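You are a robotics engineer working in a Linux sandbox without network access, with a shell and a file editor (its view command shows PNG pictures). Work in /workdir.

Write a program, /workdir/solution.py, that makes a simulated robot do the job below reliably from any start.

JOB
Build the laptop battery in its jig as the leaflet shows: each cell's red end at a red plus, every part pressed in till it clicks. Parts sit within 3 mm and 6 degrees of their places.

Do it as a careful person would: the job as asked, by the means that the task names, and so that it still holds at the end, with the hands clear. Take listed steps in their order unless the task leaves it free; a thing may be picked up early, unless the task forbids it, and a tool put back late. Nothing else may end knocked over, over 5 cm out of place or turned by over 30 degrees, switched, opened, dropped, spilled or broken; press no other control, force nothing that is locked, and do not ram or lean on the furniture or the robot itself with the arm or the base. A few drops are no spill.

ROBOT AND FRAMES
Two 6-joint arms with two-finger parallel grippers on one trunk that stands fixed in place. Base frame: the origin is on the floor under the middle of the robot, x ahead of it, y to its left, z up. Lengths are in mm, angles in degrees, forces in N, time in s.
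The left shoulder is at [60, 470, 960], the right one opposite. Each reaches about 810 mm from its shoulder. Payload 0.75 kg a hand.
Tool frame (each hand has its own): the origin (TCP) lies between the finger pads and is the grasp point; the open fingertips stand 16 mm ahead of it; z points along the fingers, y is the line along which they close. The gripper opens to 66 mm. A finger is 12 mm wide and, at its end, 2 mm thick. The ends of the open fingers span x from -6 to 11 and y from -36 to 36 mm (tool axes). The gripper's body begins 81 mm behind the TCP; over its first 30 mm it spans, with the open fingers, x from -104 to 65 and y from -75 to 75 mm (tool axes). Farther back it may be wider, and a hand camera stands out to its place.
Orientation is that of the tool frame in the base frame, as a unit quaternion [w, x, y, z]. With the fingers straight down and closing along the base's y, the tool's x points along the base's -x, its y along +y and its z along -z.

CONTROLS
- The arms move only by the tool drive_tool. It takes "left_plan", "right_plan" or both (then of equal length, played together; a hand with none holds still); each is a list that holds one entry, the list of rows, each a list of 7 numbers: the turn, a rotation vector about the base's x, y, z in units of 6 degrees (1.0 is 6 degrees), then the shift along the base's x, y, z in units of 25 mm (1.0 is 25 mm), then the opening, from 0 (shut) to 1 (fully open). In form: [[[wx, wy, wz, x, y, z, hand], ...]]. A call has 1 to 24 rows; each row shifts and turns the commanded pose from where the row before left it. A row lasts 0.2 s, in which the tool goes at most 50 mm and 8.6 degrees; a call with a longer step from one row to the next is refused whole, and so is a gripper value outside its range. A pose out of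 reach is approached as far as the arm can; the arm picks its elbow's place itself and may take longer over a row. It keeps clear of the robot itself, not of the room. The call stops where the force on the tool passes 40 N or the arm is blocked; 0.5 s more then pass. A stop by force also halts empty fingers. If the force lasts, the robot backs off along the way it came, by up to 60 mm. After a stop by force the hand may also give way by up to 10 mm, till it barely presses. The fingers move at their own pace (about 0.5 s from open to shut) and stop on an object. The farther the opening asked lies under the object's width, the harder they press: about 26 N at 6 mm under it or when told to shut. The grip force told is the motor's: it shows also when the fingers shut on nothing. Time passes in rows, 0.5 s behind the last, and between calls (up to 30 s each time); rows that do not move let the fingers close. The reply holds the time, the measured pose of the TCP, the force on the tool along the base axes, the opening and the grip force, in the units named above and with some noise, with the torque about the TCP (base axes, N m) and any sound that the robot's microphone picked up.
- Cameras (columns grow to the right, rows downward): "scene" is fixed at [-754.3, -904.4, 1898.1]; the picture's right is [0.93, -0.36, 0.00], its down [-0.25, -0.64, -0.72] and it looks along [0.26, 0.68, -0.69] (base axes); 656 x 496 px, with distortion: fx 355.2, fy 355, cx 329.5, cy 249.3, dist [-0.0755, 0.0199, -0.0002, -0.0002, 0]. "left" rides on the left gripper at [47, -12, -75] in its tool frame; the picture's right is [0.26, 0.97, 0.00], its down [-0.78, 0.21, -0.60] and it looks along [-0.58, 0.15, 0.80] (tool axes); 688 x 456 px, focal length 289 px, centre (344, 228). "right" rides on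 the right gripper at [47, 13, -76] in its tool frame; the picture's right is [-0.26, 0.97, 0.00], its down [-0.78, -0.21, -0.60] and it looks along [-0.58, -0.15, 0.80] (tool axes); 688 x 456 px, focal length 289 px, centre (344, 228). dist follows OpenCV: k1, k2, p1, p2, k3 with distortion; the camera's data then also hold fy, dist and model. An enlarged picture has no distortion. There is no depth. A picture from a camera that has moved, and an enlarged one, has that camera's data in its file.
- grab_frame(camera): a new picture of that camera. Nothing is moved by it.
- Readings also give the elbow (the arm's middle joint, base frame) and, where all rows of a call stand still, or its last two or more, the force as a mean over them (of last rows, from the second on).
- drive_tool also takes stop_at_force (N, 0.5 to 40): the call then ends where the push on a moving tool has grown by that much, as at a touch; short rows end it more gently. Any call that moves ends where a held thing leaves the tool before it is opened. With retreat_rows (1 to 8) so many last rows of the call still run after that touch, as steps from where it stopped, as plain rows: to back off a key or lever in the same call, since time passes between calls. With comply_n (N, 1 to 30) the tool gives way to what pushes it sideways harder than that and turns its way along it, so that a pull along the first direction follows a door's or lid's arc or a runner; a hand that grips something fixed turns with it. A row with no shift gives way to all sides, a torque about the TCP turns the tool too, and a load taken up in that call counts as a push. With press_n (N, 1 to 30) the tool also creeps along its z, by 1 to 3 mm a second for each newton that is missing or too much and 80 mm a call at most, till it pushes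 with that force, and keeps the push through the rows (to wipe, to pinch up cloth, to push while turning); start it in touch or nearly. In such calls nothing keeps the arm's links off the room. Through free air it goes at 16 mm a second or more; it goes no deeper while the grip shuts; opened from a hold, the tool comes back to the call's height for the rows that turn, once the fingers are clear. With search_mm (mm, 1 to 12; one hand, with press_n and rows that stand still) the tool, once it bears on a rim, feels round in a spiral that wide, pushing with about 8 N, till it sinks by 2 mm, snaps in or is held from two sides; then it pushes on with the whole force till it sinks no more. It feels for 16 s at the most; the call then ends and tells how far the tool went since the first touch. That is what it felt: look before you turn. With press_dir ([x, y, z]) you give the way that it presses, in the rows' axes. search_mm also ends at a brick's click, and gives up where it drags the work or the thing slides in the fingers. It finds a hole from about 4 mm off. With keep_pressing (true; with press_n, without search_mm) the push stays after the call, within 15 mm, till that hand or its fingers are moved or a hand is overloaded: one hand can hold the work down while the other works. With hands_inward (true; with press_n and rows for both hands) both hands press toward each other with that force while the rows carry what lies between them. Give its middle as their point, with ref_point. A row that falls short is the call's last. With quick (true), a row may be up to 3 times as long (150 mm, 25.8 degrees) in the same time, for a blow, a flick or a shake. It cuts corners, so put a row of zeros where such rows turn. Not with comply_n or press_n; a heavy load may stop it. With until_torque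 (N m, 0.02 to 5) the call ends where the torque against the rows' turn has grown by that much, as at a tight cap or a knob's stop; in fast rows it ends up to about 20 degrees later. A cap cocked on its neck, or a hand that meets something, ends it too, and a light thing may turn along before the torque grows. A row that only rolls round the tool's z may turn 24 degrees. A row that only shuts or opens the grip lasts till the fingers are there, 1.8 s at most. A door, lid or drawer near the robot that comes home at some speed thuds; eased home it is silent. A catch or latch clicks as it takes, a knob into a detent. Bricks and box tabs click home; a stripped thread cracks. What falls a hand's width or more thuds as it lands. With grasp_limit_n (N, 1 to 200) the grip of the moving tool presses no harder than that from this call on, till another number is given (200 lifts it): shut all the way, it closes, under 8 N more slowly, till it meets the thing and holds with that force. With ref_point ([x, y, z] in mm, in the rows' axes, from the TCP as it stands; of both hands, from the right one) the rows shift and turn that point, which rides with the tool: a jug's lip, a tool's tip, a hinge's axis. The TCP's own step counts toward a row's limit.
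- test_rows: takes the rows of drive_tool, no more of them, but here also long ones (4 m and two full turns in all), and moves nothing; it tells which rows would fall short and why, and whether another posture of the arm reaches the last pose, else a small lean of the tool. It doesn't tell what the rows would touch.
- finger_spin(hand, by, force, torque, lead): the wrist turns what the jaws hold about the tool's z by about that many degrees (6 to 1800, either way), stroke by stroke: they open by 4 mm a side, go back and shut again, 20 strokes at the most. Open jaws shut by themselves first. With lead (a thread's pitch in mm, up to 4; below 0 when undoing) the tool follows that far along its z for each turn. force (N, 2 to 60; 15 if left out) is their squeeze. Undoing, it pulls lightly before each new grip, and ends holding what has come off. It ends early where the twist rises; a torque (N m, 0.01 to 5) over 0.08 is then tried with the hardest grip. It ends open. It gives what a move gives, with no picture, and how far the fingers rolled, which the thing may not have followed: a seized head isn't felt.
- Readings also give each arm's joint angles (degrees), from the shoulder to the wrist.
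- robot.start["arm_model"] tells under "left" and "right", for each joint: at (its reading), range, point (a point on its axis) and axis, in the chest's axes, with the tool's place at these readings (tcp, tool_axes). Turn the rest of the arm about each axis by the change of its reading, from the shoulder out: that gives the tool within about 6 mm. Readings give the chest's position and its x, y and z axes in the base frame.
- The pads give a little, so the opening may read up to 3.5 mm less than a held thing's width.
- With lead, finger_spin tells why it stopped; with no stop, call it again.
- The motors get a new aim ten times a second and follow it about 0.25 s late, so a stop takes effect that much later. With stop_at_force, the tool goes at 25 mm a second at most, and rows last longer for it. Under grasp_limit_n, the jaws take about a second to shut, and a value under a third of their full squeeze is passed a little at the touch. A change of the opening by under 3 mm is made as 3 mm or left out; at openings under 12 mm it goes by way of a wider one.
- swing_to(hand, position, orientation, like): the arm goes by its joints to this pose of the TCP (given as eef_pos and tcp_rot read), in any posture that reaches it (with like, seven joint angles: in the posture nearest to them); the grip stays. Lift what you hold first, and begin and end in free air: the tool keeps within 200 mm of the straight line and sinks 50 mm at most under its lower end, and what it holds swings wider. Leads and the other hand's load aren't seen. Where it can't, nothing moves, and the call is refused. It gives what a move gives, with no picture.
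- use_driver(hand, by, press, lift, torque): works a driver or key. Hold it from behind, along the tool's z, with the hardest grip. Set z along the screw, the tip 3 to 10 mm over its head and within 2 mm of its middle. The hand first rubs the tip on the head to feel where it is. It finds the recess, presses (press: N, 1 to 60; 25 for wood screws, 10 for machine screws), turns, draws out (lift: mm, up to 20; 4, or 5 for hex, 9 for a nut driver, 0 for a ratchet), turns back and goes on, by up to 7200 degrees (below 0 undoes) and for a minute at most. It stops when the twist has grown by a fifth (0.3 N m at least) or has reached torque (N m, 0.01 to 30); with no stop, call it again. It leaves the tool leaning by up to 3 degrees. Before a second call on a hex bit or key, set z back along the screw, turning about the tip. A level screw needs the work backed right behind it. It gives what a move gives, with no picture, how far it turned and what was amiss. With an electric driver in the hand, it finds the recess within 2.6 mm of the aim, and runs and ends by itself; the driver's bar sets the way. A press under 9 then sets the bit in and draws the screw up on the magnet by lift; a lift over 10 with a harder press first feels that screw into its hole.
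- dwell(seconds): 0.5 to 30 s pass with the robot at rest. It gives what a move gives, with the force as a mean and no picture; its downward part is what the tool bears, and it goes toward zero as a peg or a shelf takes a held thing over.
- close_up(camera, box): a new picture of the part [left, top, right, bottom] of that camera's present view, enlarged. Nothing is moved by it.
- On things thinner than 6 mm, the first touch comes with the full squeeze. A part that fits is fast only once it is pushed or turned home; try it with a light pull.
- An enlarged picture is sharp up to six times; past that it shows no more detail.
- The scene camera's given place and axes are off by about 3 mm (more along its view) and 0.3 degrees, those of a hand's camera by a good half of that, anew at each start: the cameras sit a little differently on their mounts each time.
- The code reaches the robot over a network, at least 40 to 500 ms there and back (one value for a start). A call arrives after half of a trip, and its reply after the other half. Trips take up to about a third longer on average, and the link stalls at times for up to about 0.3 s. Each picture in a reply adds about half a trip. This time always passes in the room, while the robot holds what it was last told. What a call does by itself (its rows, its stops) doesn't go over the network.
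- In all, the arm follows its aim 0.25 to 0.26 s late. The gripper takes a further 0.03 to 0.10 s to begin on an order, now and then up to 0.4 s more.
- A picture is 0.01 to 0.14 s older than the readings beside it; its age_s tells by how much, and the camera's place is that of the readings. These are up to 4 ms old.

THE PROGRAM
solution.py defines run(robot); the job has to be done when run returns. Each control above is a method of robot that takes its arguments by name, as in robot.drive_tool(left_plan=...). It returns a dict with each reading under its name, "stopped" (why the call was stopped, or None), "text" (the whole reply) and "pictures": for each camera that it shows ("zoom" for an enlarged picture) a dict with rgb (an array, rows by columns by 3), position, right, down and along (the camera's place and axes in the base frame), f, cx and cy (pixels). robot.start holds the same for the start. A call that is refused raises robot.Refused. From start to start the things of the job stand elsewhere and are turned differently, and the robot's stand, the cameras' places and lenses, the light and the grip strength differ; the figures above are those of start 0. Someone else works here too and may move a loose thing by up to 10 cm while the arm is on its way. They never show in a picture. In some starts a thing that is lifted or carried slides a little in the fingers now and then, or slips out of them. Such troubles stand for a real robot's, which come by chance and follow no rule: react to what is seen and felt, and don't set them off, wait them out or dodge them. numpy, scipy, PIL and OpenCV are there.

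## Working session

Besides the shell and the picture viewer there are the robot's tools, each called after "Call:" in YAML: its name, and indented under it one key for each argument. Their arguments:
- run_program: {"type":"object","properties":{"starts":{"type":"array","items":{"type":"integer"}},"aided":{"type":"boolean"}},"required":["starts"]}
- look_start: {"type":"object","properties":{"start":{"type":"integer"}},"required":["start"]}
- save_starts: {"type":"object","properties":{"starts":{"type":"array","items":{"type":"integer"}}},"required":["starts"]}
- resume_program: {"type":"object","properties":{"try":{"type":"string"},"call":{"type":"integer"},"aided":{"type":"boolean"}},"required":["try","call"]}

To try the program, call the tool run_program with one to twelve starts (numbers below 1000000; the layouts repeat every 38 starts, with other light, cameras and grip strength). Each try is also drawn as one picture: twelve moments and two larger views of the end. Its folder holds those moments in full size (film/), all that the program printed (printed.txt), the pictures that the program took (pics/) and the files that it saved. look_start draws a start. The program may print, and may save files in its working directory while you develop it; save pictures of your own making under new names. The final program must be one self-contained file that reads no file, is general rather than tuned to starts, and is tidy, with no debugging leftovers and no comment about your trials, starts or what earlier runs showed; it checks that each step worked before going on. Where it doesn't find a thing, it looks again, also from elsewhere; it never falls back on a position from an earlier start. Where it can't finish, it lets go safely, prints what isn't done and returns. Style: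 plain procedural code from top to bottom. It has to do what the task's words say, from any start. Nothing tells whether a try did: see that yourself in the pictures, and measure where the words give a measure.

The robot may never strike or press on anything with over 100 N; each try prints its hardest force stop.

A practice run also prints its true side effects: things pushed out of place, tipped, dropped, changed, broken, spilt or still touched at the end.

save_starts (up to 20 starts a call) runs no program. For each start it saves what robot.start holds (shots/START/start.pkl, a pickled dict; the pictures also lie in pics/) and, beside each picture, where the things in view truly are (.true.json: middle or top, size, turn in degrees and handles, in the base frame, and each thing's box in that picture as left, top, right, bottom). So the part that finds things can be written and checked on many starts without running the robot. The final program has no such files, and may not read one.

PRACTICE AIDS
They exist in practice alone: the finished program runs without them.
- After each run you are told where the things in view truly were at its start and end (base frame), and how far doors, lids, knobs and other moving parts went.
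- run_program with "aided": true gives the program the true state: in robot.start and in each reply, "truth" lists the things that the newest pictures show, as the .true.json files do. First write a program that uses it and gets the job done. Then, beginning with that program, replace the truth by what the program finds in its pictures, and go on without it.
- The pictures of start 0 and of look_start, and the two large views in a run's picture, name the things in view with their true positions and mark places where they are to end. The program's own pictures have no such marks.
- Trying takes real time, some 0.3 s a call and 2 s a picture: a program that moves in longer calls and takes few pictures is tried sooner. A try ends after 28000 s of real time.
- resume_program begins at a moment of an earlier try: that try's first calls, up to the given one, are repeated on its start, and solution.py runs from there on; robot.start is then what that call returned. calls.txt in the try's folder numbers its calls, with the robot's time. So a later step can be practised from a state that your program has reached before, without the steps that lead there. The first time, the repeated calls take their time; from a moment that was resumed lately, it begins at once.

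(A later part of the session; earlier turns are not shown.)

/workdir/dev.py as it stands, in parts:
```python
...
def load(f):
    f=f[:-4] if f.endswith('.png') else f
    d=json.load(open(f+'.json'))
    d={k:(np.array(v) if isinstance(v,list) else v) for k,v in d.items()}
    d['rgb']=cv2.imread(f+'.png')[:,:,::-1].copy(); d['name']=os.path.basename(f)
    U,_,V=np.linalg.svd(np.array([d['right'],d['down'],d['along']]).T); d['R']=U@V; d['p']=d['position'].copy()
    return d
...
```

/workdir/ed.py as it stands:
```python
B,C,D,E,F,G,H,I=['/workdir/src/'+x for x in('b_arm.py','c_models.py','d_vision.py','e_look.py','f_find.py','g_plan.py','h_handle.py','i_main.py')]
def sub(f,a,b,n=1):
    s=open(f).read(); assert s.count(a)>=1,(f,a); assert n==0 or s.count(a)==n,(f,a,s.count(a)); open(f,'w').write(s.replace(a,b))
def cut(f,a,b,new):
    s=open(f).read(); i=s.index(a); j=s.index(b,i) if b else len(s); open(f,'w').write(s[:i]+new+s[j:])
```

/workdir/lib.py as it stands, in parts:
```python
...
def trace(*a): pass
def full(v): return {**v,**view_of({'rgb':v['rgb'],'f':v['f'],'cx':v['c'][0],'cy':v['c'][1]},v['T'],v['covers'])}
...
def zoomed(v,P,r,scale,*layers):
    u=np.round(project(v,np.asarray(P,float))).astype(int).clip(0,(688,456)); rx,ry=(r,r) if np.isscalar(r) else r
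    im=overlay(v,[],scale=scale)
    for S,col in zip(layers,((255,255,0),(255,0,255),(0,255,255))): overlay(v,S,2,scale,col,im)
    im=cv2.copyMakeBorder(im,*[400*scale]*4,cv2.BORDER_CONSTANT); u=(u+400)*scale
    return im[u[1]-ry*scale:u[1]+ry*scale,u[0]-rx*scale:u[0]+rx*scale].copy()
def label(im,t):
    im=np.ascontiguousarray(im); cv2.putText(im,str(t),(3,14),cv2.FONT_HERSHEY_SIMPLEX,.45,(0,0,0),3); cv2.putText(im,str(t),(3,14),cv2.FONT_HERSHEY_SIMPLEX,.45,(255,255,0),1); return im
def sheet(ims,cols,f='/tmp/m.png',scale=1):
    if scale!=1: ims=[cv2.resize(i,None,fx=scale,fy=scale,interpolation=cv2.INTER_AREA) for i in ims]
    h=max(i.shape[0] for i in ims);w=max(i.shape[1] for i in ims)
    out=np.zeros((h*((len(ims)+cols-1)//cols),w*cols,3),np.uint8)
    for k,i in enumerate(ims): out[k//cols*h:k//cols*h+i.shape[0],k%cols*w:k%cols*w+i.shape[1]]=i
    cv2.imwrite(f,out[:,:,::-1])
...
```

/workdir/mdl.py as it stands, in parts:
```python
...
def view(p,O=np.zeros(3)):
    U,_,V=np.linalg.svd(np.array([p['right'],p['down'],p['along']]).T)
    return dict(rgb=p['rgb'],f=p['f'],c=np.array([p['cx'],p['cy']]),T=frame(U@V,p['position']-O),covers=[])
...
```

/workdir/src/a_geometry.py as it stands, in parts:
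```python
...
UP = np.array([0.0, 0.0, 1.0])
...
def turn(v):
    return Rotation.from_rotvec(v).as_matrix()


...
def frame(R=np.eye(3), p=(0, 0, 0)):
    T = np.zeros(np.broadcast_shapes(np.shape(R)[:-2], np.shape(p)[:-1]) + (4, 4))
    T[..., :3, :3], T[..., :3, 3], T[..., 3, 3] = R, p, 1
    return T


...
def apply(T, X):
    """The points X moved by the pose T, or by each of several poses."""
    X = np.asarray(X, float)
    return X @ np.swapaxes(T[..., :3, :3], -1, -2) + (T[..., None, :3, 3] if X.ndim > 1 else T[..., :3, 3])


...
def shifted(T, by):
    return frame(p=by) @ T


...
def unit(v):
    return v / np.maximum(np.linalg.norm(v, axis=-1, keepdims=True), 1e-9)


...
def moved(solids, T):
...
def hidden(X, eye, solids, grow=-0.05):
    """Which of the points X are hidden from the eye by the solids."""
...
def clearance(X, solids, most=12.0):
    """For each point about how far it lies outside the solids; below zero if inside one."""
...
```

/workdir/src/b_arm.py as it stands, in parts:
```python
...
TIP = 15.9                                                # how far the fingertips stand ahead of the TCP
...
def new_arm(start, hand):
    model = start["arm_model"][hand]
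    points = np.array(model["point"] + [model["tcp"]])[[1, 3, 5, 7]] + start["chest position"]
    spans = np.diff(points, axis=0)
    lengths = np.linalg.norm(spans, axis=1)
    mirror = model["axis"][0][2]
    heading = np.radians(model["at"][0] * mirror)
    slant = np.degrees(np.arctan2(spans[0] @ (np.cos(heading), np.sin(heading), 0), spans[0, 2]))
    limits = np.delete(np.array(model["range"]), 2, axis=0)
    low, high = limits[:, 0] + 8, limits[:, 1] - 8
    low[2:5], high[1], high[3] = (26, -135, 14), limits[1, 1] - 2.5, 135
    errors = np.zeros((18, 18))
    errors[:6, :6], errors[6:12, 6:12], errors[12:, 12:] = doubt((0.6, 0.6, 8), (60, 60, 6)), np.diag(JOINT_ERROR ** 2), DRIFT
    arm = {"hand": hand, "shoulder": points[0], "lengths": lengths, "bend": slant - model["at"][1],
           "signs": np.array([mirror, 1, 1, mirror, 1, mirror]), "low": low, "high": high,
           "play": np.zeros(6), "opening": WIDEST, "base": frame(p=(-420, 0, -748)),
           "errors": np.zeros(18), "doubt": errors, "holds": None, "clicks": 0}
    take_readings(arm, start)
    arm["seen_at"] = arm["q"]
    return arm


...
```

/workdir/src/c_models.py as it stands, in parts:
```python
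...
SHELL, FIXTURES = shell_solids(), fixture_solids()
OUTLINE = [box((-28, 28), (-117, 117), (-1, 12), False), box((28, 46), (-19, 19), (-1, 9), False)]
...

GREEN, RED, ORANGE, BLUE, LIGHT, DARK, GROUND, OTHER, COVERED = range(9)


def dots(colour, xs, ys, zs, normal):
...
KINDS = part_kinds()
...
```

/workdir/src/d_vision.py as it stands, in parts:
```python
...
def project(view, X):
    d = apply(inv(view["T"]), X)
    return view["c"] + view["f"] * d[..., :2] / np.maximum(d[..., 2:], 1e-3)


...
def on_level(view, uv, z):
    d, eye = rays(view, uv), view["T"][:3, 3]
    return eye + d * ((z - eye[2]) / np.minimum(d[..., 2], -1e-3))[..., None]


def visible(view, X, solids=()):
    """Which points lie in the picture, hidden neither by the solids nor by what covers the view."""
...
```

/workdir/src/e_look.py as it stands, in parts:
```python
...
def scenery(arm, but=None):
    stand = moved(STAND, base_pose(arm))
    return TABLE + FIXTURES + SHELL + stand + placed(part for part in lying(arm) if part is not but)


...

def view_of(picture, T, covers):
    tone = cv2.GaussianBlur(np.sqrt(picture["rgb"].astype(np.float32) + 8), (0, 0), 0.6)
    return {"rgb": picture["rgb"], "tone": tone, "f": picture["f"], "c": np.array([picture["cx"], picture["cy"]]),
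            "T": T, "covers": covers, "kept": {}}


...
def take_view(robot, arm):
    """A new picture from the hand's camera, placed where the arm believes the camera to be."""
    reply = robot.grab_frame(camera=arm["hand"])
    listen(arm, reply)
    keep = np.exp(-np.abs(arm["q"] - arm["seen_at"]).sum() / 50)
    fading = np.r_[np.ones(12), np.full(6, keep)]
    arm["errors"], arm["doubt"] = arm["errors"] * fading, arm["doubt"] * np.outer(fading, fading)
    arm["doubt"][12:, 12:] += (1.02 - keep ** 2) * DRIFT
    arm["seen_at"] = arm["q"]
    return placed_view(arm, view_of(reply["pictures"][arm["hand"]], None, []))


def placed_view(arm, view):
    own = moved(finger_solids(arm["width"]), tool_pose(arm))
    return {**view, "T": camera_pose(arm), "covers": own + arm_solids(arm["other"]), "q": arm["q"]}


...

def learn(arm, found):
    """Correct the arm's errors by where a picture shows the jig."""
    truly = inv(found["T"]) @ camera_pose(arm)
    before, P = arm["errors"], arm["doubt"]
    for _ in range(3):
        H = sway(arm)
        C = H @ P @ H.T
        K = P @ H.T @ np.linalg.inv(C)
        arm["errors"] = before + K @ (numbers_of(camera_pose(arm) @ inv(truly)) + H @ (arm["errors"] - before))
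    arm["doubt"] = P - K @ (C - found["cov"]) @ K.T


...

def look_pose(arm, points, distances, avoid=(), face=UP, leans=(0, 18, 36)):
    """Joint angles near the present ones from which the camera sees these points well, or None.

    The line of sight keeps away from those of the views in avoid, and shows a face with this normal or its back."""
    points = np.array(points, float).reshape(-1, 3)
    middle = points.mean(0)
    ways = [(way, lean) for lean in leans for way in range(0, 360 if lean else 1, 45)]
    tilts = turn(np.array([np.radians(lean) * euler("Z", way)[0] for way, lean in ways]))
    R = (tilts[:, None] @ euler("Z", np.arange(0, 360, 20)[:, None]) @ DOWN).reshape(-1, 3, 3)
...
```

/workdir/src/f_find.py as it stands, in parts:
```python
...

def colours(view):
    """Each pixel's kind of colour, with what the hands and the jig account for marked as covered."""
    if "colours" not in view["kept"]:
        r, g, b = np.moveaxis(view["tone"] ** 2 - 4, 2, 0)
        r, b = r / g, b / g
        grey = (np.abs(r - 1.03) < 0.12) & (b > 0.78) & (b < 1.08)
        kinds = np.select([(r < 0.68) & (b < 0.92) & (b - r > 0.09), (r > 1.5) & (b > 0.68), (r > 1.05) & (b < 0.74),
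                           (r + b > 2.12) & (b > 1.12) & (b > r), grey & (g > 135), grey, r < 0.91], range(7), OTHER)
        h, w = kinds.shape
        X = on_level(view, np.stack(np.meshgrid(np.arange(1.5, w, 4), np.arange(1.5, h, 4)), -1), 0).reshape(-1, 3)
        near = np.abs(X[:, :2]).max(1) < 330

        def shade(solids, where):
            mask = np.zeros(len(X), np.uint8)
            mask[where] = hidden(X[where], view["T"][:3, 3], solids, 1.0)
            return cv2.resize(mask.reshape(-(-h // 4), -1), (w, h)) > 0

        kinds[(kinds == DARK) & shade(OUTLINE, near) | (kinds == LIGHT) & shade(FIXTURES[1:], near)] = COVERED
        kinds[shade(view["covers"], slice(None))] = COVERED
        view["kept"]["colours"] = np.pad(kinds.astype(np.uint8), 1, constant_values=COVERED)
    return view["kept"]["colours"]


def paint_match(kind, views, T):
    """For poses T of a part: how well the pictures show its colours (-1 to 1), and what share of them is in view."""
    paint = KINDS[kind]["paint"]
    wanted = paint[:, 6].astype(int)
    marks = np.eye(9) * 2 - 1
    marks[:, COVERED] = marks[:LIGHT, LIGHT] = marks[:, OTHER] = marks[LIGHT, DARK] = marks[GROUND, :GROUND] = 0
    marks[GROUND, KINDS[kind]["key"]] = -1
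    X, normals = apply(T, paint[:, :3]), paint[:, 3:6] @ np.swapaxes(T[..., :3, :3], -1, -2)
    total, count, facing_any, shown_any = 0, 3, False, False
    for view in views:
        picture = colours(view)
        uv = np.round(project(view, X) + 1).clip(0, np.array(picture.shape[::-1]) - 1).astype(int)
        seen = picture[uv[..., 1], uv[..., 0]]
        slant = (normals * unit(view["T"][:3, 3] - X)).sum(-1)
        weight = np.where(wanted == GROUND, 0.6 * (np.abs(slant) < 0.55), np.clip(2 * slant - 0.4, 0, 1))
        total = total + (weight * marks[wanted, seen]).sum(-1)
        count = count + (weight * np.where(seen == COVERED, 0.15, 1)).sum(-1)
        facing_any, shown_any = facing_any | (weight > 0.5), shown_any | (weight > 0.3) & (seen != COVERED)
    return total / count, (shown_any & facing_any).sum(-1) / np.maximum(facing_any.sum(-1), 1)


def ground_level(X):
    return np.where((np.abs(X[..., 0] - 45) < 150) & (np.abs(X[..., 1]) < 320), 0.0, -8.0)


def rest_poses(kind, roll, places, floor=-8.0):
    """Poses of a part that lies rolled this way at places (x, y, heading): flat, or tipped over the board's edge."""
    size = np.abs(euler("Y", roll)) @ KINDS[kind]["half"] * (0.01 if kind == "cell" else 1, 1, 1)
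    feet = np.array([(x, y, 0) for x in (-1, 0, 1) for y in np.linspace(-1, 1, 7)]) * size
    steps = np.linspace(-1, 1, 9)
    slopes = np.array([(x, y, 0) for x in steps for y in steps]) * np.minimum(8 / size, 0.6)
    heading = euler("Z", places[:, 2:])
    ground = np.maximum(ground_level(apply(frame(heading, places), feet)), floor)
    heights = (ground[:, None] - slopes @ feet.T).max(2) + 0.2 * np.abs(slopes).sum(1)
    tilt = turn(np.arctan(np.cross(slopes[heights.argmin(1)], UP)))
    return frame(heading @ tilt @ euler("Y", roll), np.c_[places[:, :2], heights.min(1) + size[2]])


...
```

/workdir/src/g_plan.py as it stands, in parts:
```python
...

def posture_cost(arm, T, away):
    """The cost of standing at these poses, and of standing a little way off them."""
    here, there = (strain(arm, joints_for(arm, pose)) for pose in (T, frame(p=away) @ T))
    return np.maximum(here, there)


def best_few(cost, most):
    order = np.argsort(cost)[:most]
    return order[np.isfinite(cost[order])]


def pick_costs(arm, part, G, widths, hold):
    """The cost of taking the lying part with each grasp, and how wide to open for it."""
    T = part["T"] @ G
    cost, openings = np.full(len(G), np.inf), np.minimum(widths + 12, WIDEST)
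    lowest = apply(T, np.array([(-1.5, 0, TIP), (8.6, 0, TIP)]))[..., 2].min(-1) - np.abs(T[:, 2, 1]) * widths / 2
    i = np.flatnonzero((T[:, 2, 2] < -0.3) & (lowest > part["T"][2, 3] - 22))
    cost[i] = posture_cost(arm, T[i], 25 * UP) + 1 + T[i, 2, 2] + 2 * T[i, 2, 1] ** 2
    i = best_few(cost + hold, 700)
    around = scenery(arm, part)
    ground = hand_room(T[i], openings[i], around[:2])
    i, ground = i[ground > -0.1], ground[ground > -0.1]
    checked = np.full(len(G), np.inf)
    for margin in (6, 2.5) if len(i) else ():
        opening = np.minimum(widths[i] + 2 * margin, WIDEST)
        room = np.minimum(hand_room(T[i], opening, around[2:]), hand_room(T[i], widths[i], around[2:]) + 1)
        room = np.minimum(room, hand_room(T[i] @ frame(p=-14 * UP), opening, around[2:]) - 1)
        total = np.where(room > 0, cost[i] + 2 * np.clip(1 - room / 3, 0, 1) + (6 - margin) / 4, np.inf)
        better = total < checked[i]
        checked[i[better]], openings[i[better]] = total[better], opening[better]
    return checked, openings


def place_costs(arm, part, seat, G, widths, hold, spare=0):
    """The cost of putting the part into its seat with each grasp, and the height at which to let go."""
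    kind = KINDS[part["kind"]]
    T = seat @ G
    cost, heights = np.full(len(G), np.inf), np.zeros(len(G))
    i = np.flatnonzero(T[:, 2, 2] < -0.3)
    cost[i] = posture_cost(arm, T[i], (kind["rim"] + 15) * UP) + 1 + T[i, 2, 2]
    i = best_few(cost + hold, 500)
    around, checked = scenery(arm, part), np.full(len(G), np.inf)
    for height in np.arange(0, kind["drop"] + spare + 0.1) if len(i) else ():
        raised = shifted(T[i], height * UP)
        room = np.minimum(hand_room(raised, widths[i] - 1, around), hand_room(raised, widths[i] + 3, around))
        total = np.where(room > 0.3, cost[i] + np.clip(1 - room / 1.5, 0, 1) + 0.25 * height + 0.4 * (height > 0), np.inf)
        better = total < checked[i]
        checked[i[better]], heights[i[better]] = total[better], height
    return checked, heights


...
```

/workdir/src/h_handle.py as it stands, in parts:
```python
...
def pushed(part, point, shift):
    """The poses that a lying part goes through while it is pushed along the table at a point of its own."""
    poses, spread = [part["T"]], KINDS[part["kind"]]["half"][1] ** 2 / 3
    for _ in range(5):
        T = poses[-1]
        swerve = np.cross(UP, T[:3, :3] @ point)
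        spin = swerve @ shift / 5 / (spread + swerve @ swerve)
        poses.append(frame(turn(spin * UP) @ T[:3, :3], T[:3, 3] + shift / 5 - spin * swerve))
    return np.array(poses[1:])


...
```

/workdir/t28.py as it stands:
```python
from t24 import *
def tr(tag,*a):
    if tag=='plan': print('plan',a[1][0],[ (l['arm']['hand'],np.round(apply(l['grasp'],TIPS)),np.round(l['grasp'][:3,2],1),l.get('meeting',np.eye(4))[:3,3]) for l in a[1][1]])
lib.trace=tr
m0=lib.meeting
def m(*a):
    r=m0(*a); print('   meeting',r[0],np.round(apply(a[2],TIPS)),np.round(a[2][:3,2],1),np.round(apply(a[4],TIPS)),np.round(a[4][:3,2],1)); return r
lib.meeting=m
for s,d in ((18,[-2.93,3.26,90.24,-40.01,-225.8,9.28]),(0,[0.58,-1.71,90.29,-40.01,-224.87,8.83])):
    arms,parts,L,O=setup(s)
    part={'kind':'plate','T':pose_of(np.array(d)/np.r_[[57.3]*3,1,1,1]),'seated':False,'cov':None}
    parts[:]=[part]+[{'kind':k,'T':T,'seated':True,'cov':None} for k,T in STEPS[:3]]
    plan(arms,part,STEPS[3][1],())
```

```bash
cd /workdir && cat > /tmp/p3.py <<'EOF'
from ed import *
sub(E,'''def view_of(picture, T, covers):
    tone = cv2.GaussianBlur(np.sqrt(picture["rgb"].astype(np.float32) + 8), (0, 0), 0.6)
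''','''def view_of(picture, T, covers, gains=(1, 1, 1)):
    tone = cv2.GaussianBlur(np.sqrt(picture["rgb"] * np.float32(gains) + 8), (0, 0), 0.6)
''')
sub(E,'''view_of(reply["pictures"][arm["hand"]], None, []))''','''view_of(reply["pictures"][arm["hand"]], None, [], arm["gains"]))''')
sub(E,'''def look_pose(arm,''','''def balance(arm, view):
    """Take the camera's colour cast out of its further pictures, by the colour that the board has in this one."""
    X = np.array([(x, y, 0.5) for x in range(-95, 186, 10) for y in range(-300, 301, 10)])
    u, v = project(view, X[visible(view, X, FIXTURES + OUTLINE)]).astype(int).T
    seen = view["rgb"][v, u] + 4.0
    seen = seen[seen.max(1) < 255]
    if len(seen) > 50:
        arm["gains"] = BOARD_COLOUR / np.median(seen / seen[:, 1:2], 0)


def look_pose(arm,''')
sub(E,'''    learn(arm, found)
    return True
''','''    learn(arm, found)
    balance(arm, placed_view(arm, view))
    return True
''')
sub(B,'''"holds": None, "clicks": 0}''','''"gains": np.ones(3), "holds": None, "clicks": 0}''')
sub(C,'''GREEN, RED, ORANGE, BLUE, LIGHT, DARK, GROUND, OTHER, COVERED = range(9)
''','''GREEN, RED, ORANGE, BLUE, LIGHT, DARK, GROUND, OTHER, COVERED = range(9)
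BOARD_COLOUR = np.array([0.815, 1, 1.1])
''')
cut(F,'''def colours(view):''','''def paint_match(''','''def colours(view):
    """Each pixel's kind of colour, with what the hands and the jig account for marked as covered.

    The sheen on a cell has the colour of the mat, so it counts as green only where the board hides the mat."""
    if "colours" not in view["kept"]:
        h, w = view["tone"].shape[:2]
        X = on_level(view, np.stack(np.meshgrid(np.arange(1.5, w, 4), np.arange(1.5, h, 4)), -1), 0).reshape(-1, 3)
        near = np.abs(X[:, :2]).max(1) < 330

        def pixels(mask):
            return cv2.resize(mask.astype(np.uint8).reshape(-(-h // 4), -1), (w, h)) > 0

        def shade(solids, where):
            mask = np.zeros(len(X), bool)
            mask[where] = hidden(X[where], view["T"][:3, 3], solids, 1.0)
            return pixels(mask)

        r, g, b = np.moveaxis(view["tone"] ** 2 - 4, 2, 0)
        r, b = r / g, b / g
        green = (b < 0.92) & (r < np.where(pixels(on_board(X, -8)), 0.88, 0.67))
        grey = (np.abs(r - 1.03) < 0.12) & (b > 0.78) & (b < 1.08)
        kinds = np.select([green, (r > 1.5) & (b > 0.68), (r > 1.05) & (b < 0.74), (r + b > 2.12) & (b > 1.12) & (b > r),
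                           grey & (g > 135), grey, r < 0.91], range(7), OTHER)
        kinds[(kinds == DARK) & shade(OUTLINE, near) | (kinds == LIGHT) & shade(FIXTURES[1:], near)] = COVERED
        kinds[shade(view["covers"], slice(None))] = COVERED
        view["kept"]["colours"] = np.pad(kinds.astype(np.uint8), 1, constant_values=COVERED)
    return view["kept"]["colours"]


''')
cut(F,'def ground_level(X):','def rest_poses(','')
sub(F,'''def colours(view):''','''def on_board(X, margin=0):
    return (np.abs(X[..., 0] - 45) < 150 + margin) & (np.abs(X[..., 1]) < 320 + margin)


def ground_level(X):
    return np.where(on_board(X), 0.0, -8.0)


def colours(view):''')
sub(G,'''def posture_cost(''','''def tips_free(T, openings, solids):
    """A quick first test: at which of these poses the fingertips lie outside the solids."""
    X = np.array([(x, 0, TIP) for x in (-1.5, 3.5, 8.6)] * 2) + np.outer(np.repeat((-1, 1), 3), (0, 1, 0)) * (openings[:, None, None] / 2 + 1)
    return clearance(X @ np.swapaxes(T[:, :3, :3], 1, 2) + T[:, None, :3, 3], solids, 1).min(1) > -0.1


def posture_cost(''')
sub(G,'''    lowest = apply(T, np.array([(-1.5, 0, TIP), (8.6, 0, TIP)]))[..., 2].min(-1) - np.abs(T[:, 2, 1]) * widths / 2
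    i = np.flatnonzero((T[:, 2, 2] < -0.3) & (lowest > part["T"][2, 3] - 22))
''','''    around = scenery(arm, part)
    i = np.flatnonzero((T[:, 2, 2] < -0.3) & tips_free(T, widths, around) & tips_free(T, widths + 5, around))
''')
sub(G,'''    around = scenery(arm, part)
    ground = hand_room''','''    ground = hand_room''')
sub(G,'''    i = np.flatnonzero(T[:, 2, 2] < -0.3)
    cost[i] = posture_cost(arm, T[i], (kind["rim"] + 15) * UP) + 1 + T[i, 2, 2]
    i = best_few(cost + hold, 500)
    around, checked = scenery(arm, part), np.full(len(G), np.inf)
''','''    around, checked = scenery(arm, part), np.full(len(G), np.inf)
    i = np.flatnonzero((T[:, 2, 2] < -0.3) & tips_free(shifted(T, (kind["drop"] + spare) * UP), widths + 2, around))
    cost[i] = posture_cost(arm, T[i], (kind["rim"] + 15) * UP) + 1 + T[i, 2, 2]
    i = best_few(cost + hold, 700)
''')
sub(H,'''    for _ in range(5):
        T = poses[-1]
        swerve = np.cross(UP, T[:3, :3] @ point)
        spin = swerve @ shift / 5 / (spread + swerve @ swerve)
        poses.append(frame(turn(spin * UP) @ T[:3, :3], T[:3, 3] + shift / 5 - spin * swerve))
''','''    step = 5 * unit(shift)
    for _ in range(round(np.linalg.norm(shift) / 5)):
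        T = poses[-1]
        swerve = np.cross(UP, T[:3, :3] @ point)
        spin = swerve @ step / (spread + swerve @ swerve)
        poses.append(frame(turn(spin * UP) @ T[:3, :3], T[:3, 3] + step - spin * swerve))
''')
EOF
cp -r src /tmp/src_old; PYTHONPATH=/workdir python /tmp/p3.py && export OMP_NUM_THREADS=1 OPENBLAS_NUM_THREADS=1 && python t28.py
cat > t29.py <<'EOF'
"""paint of true fits, old and new colours; false green spots"""
from lib import *
import re,lay
old={}
for _f in sorted(glob.glob('/tmp/src_old/*.py')): exec(compile(open(_f).read(),_f,'exec'),old)
D=pickle.load(open('colsamp.pkl','rb')); R=[]
for d in sorted(glob.glob('runs/03[01]_*')):
    run=d.split('/')[1]; S=D[run]; good={}; gains={}
    for h,name in enumerate(('right','left')):
        a=S[(S[:,1]==h)&(S[:,3]==20)][:,4:]; gains[name]=BOARD_COLOUR/np.median(a/a[:,1:2],0)
    for l in open(d+'/trace.txt'):
        m=re.match(r'(\d+)\s+(seen \w+|pick|held \w+|offer) share ([\d.]+) seen (\d+) sur \S+ paint (\S+)/',l)
        if m and int(m.group(1)) not in good: good[int(m.group(1))]=(float(m.group(3)),int(m.group(4)),float(m.group(5)))
    f=open(d+'/log.pkl','rb')
    while True:
        try: tag,n,h,v=pickle.load(f)
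        except EOFError: break
        if 'P' not in v or n not in good or good[n][0]<0.7 or good[n][1]<40: continue
        v['rgb']=cv2.imdecode(v.pop('png'),1); w=full(v)
        a=old['paint_match'](v['kind'],[w],v['P'])[0]
        w={**v,**view_of({'rgb':v['rgb'],'f':v['f'],'cx':v['c'][0],'cy':v['c'][1]},v['T'],v['covers'],gains[h])}
        R.append((run,n,tag,v['kind'],a,paint_match(v['kind'],[w],v['P'])[0],v['P'][:3,3]))
pickle.dump(R,open('/tmp/R.pkl','wb'))
for k in KINDS:
    for tag in ('seen','pick','held','offer'):
        a=np.array([r[4:6] for r in R if r[3]==k and r[2]==tag])
        if len(a): print(k,tag,len(a),np.percentile(a[:,0],[0,2,10,50]),np.percentile(a[:,1],[0,2,10,50]))
for r in sorted([r for r in R if r[2]!='held'],key=lambda r:r[5])[:25]: print(*r)
EOF
time python t29.py
```

```text
plan 1.7600123492727695 [('right', array([ 0., 14.,  3.]), array([-0. , -0.7, -0.7]), array([0., 0., 0.]))]
   meeting 0.65 [  0. -11.   1.] [ 0.   0.3 -1. ] [ 0. 12.  3.] [-0.  -0.9 -0.5]
plan 6.85703152900795 [('right', array([  0., -11.,   1.]), array([ 0. ,  0.3, -1. ]), array([0., 0., 0.])), ('left', array([ 0., 12.,  3.]), array([-0. , -0.9, -0.5]), array([-138.,   18.,   65.]))]
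Still running in the background as job /tmp/bash_jobs.1000/161126afffc1 (pid 8101).
```

```bash
cat /tmp/bash_jobs.1000/161126afffc1/stdout /tmp/bash_jobs.1000/161126afffc1/stderr
```

```text
plan 1.7600123492727695 [('right', array([ 0., 14.,  3.]), array([-0. , -0.7, -0.7]), array([0., 0., 0.]))]
   meeting 0.65 [  0. -11.   1.] [ 0.   0.3 -1. ] [ 0. 12.  3.] [-0.  -0.9 -0.5]
plan 6.85703152900795 [('right', array([  0., -11.,   1.]), array([ 0. ,  0.3, -1. ]), array([0., 0., 0.])), ('left', array([ 0., 12.,  3.]), array([-0. , -0.9, -0.5]), array([-138.,   18.,   65.]))]
cell seen 604 [0.06 0.4  0.55 0.73] [0.56 0.64 0.71 0.8 ]
cell pick 153 [0.21 0.46 0.66 0.81] [0.64 0.72 0.79 0.9 ]
cell held 486 [0.15 0.25 0.38 0.66] [0.52 0.61 0.68 0.79]
cell offer 4 [0.52 0.52 0.55 0.63] [0.71 0.71 0.72 0.75]
plate seen 154 [0.08 0.25 0.57 0.63] [0.08 0.17 0.56 0.62]
plate pick 47 [0.37 0.46 0.52 0.6 ] [0.24 0.33 0.58 0.62]
plate held 147 [0.   0.   0.22 0.45] [0.   0.   0.19 0.45]
plate offer 9 [0.22 0.23 0.29 0.36] [0.22 0.23 0.29 0.36]
controller seen 82 [0.11 0.34 0.63 0.78] [0.19 0.39 0.65 0.81]
controller pick 26 [0.69 0.71 0.78 0.88] [0.69 0.73 0.81 0.88]
controller held 142 [0.12 0.22 0.29 0.46] [0.12 0.22 0.27 0.45]
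controller offer 52 [0.15 0.16 0.3  0.53] [0.15 0.22 0.26 0.52]
connector seen 69 [0.44 0.48 0.63 0.78] [0.5  0.61 0.65 0.79]
connector pick 24 [0.49 0.56 0.81 0.86] [0.49 0.56 0.81 0.86]
connector held 123 [-0.81 -0.19  0.17  0.63] [-0.81 -0.21  0.16  0.64]
connector offer 46 [-0.26 -0.2   0.    0.31] [-0.26 -0.2   0.    0.31]
lid seen 87 [0.71 0.72 0.76 0.86] [0.71 0.72 0.76 0.87]
lid pick 24 [0.5  0.54 0.71 0.79] [0.56 0.57 0.71 0.79]
lid held 94 [-0.01  0.01  0.16  0.65] [-0.01  0.05  0.21  0.66]
lid offer 16 [0.01 0.03 0.08 0.42] [0.05 0.05 0.08 0.42]
030_start14 146 offer connector -0.2559447699284248 -0.2559447699284248 [76.61 81.86 67.35]
031_start41 166 offer connector -0.19199598512084118 -0.19199598512084118 [ 44.75 225.53 135.93]
030_start14 144 offer connector -0.0877693774544997 -0.0877693774544997 [76.63 81.84 67.3 ]
030_start4 168 offer connector -0.0679822754301466 -0.07215154787016438 [ 82.63 115.57  98.28]
030_start6 181 offer connector 0.0 0.0 [ 59.22 220.19  95.06]
030_start6 183 offer connector 0.0 0.0 [ 59.22 220.35  95.07]
031_start41 164 offer connector 0.0 0.0 [ 44.6  225.46 135.76]
031_start46 711 offer lid 0.008928262748074093 0.04529482645117633 [ -73.97 -103.38  133.78]
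031_start57 148 offer connector 0.1118604913425386 0.06893545944446765 [-78.9  -66.83  63.4 ]
031_start13 744 offer lid 0.07604562737642585 0.07604562737642585 [-98.52 123.74  95.36]
031_start51 767 offer lid 0.07605845167573967 0.07605845167573967 [-99.79 123.81  97.17]
030_start15 306 seen plate 0.07915567282321899 0.07915567282321899 [-4.31 35.41 12.25]
031_start13 746 offer lid 0.07975062725154848 0.07975062725154848 [-98.57 124.14  95.44]
031_start8 302 seen plate 0.23477622890682318 0.08804108584005868 [-4.74 35.57 12.29]
031_start18 161 offer connector 0.11347370213614222 0.11347370213614222 [-138.86 -114.89   62.2 ]
031_start19 150 offer connector 0.1137072310209693 0.1137072310209693 [-83.89 -64.71  64.48]
031_start57 146 offer connector 0.11812442898640249 0.11812442898640249 [-79.18 -66.42  63.56]
031_start17 279 seen plate 0.07657945118059988 0.14039566049776644 [ -4.4  -35.74  12.43]
031_start41 76 offer controller 0.14652014652014653 0.14652014652014653 [-97.46 133.06  62.09]
030_start10 161 offer connector 0.1520912547528517 0.1520912547528517 [-84.91  41.56  67.32]
030_start10 163 offer connector 0.1520912547528517 0.1520912547528517 [-84.5   40.62  66.63]
031_start51 173 offer connector 0.15209125475285173 0.15209125475285173 [-95.8  119.7   62.77]
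031_start13 151 offer connector 0.1588109822508272 0.1588109822508272 [-89.49 -58.97  66.03]
030_start8 319 seen plate 0.4548789435069699 0.16140865737344096 [-4.59 35.4  12.35]
031_start17 47 seen controller 0.10994764397905758 0.18848167539267013 [ 139.02 -224.04    2.26]

real	13m0.742s
user	12m37.640s
sys	0m20.906s
```

```bash
cd /workdir && export OMP_NUM_THREADS=1 OPENBLAS_NUM_THREADS=1 && cat > t25.py <<'EOF'
from lib import *
PAL=np.array([(0,200,0),(255,0,0),(255,150,0),(0,0,255),(255,255,255),(90,90,90),(0,120,120),(255,0,255),(0,0,0)],np.uint8)
D=pickle.load(open('colsamp.pkl','rb'))
def views(run,ns):
    f=open(f'runs/{run}/log.pkl','rb')
    while True:
        try: tag,n,h,v=pickle.load(f)
        except EOFError: return
        if n in ns:
            v['rgb']=cv2.imdecode(v.pop('png'),1); g=v.get('gains',(1,1,1))
            if run in D: S=D[run]; a=S[(S[:,1]==(h=='left'))&(S[:,3]==20)][:,4:]; g=BOARD_COLOUR/np.median(a/a[:,1:2],0)
            yield tag,n,h,{**v,**view_of({'rgb':v['rgb'],'f':v['f'],'cx':v['c'][0],'cy':v['c'][1]},v['T'],v['covers'],g)}
def both(items,r=(70,45),scale=3,cols=4):
    ims=[]
    for run,n in items:
        for tag,n,h,v in views(run,[n]):
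            p=v['P'][:3,3]; c=PAL[colours(v)[1:-1,1:-1]]
            ims+=[label(zoomed(v,p,r,scale,moved(KINDS[v['kind']]['solids'],v['P'])),f'{run} {n} {tag} {h}'),zoomed({**v,'rgb':c},p,r,scale)]
    sheet(ims,cols)
if __name__=='__main__': both([(a.split(':')[0],int(a.split(':')[1])) for a in sys.argv[1:]])
EOF
python t25.py 030_start15:306 031_start8:302 031_start17:279 030_start8:319 031_start17:47 030_start14:146 031_start41:166 030_start4:168; python - <<'EOF'
import pickle
R=pickle.load(open('/tmp/R.pkl','rb'))
for r in sorted([r for r in R if r[2]=='held'],key=lambda r:r[5])[:14]: print(*r)
for r in sorted([r for r in R if r[2]=='pick'],key=lambda r:r[5])[:5]: print(*r)
EOF
```

```text
030_start6 176 held connector -0.8080808080808081 -0.8080808080808081 [ 59.70203321 220.31271604  94.68041873]
031_start19 165 held connector -0.28688194565022823 -0.39931128534635696 [-83.52268987 -65.44452542  64.13357548]
031_start41 181 held connector -0.24051998827547322 -0.2708689093039067 [ 45.41765154 223.65666093 135.86254623]
030_start5 184 held connector -0.1353742981690149 -0.1353742981690149 [-99.76221377 216.40383952  66.57881345]
031_start13 166 held connector -0.1266892118359081 -0.1266892118359081 [-88.83921194 -58.60304849  65.86010346]
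031_start57 162 held connector -0.05225054829505944 -0.09530377301472935 [-78.16363377 -67.16663453  63.7318296 ]
030_start4 161 held connector -0.08285862247540132 -0.08285862247540132 [ 82.46772898 114.85530738  97.40860029]
030_start14 164 held connector -0.06441634569581722 -0.06441634569581722 [76.69931528 81.23920111 66.81830834]
031_start57 683 held lid -0.010638821810831282 -0.010638821810831282 [169.3689598  134.94008887  31.53996391]
030_start11 213 held plate 0.0 0.0 [ -7.2267288  -35.43856902  41.16742929]
030_start11 224 held plate 0.0 0.0 [ -4.32939472 -35.10494916  13.04788783]
030_start16 327 held plate 0.0 0.0 [-5.188074   37.61484531 42.1358618 ]
030_start16 344 held plate 0.0 0.0 [-4.11612828 34.99568113 13.53441379]
031_start17 254 held plate 0.0 0.0 [ -4.42304265 -35.04803272  43.80276152]
031_start8 258 pick plate 0.5315203955500618 0.23746701846965698 [ -40.06235996 -225.25494671    9.03391952]
030_start8 285 pick plate 0.4697156983930779 0.34300791556728233 [ -39.88408533 -225.16173013    9.17873507]
031_start17 287 pick plate 0.37333333333333335 0.34710743801652894 [ -40.24454625 -225.28840898    8.86150311]
030_start5 166 pick connector 0.4899241018125358 0.4899241018125358 [-67.03278624  -7.4440843    5.35468805]
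031_start19 278 pick plate 0.5512282804074297 0.49131216297183944 [ -39.66772003 -175.32445324    9.0313377 ]
```

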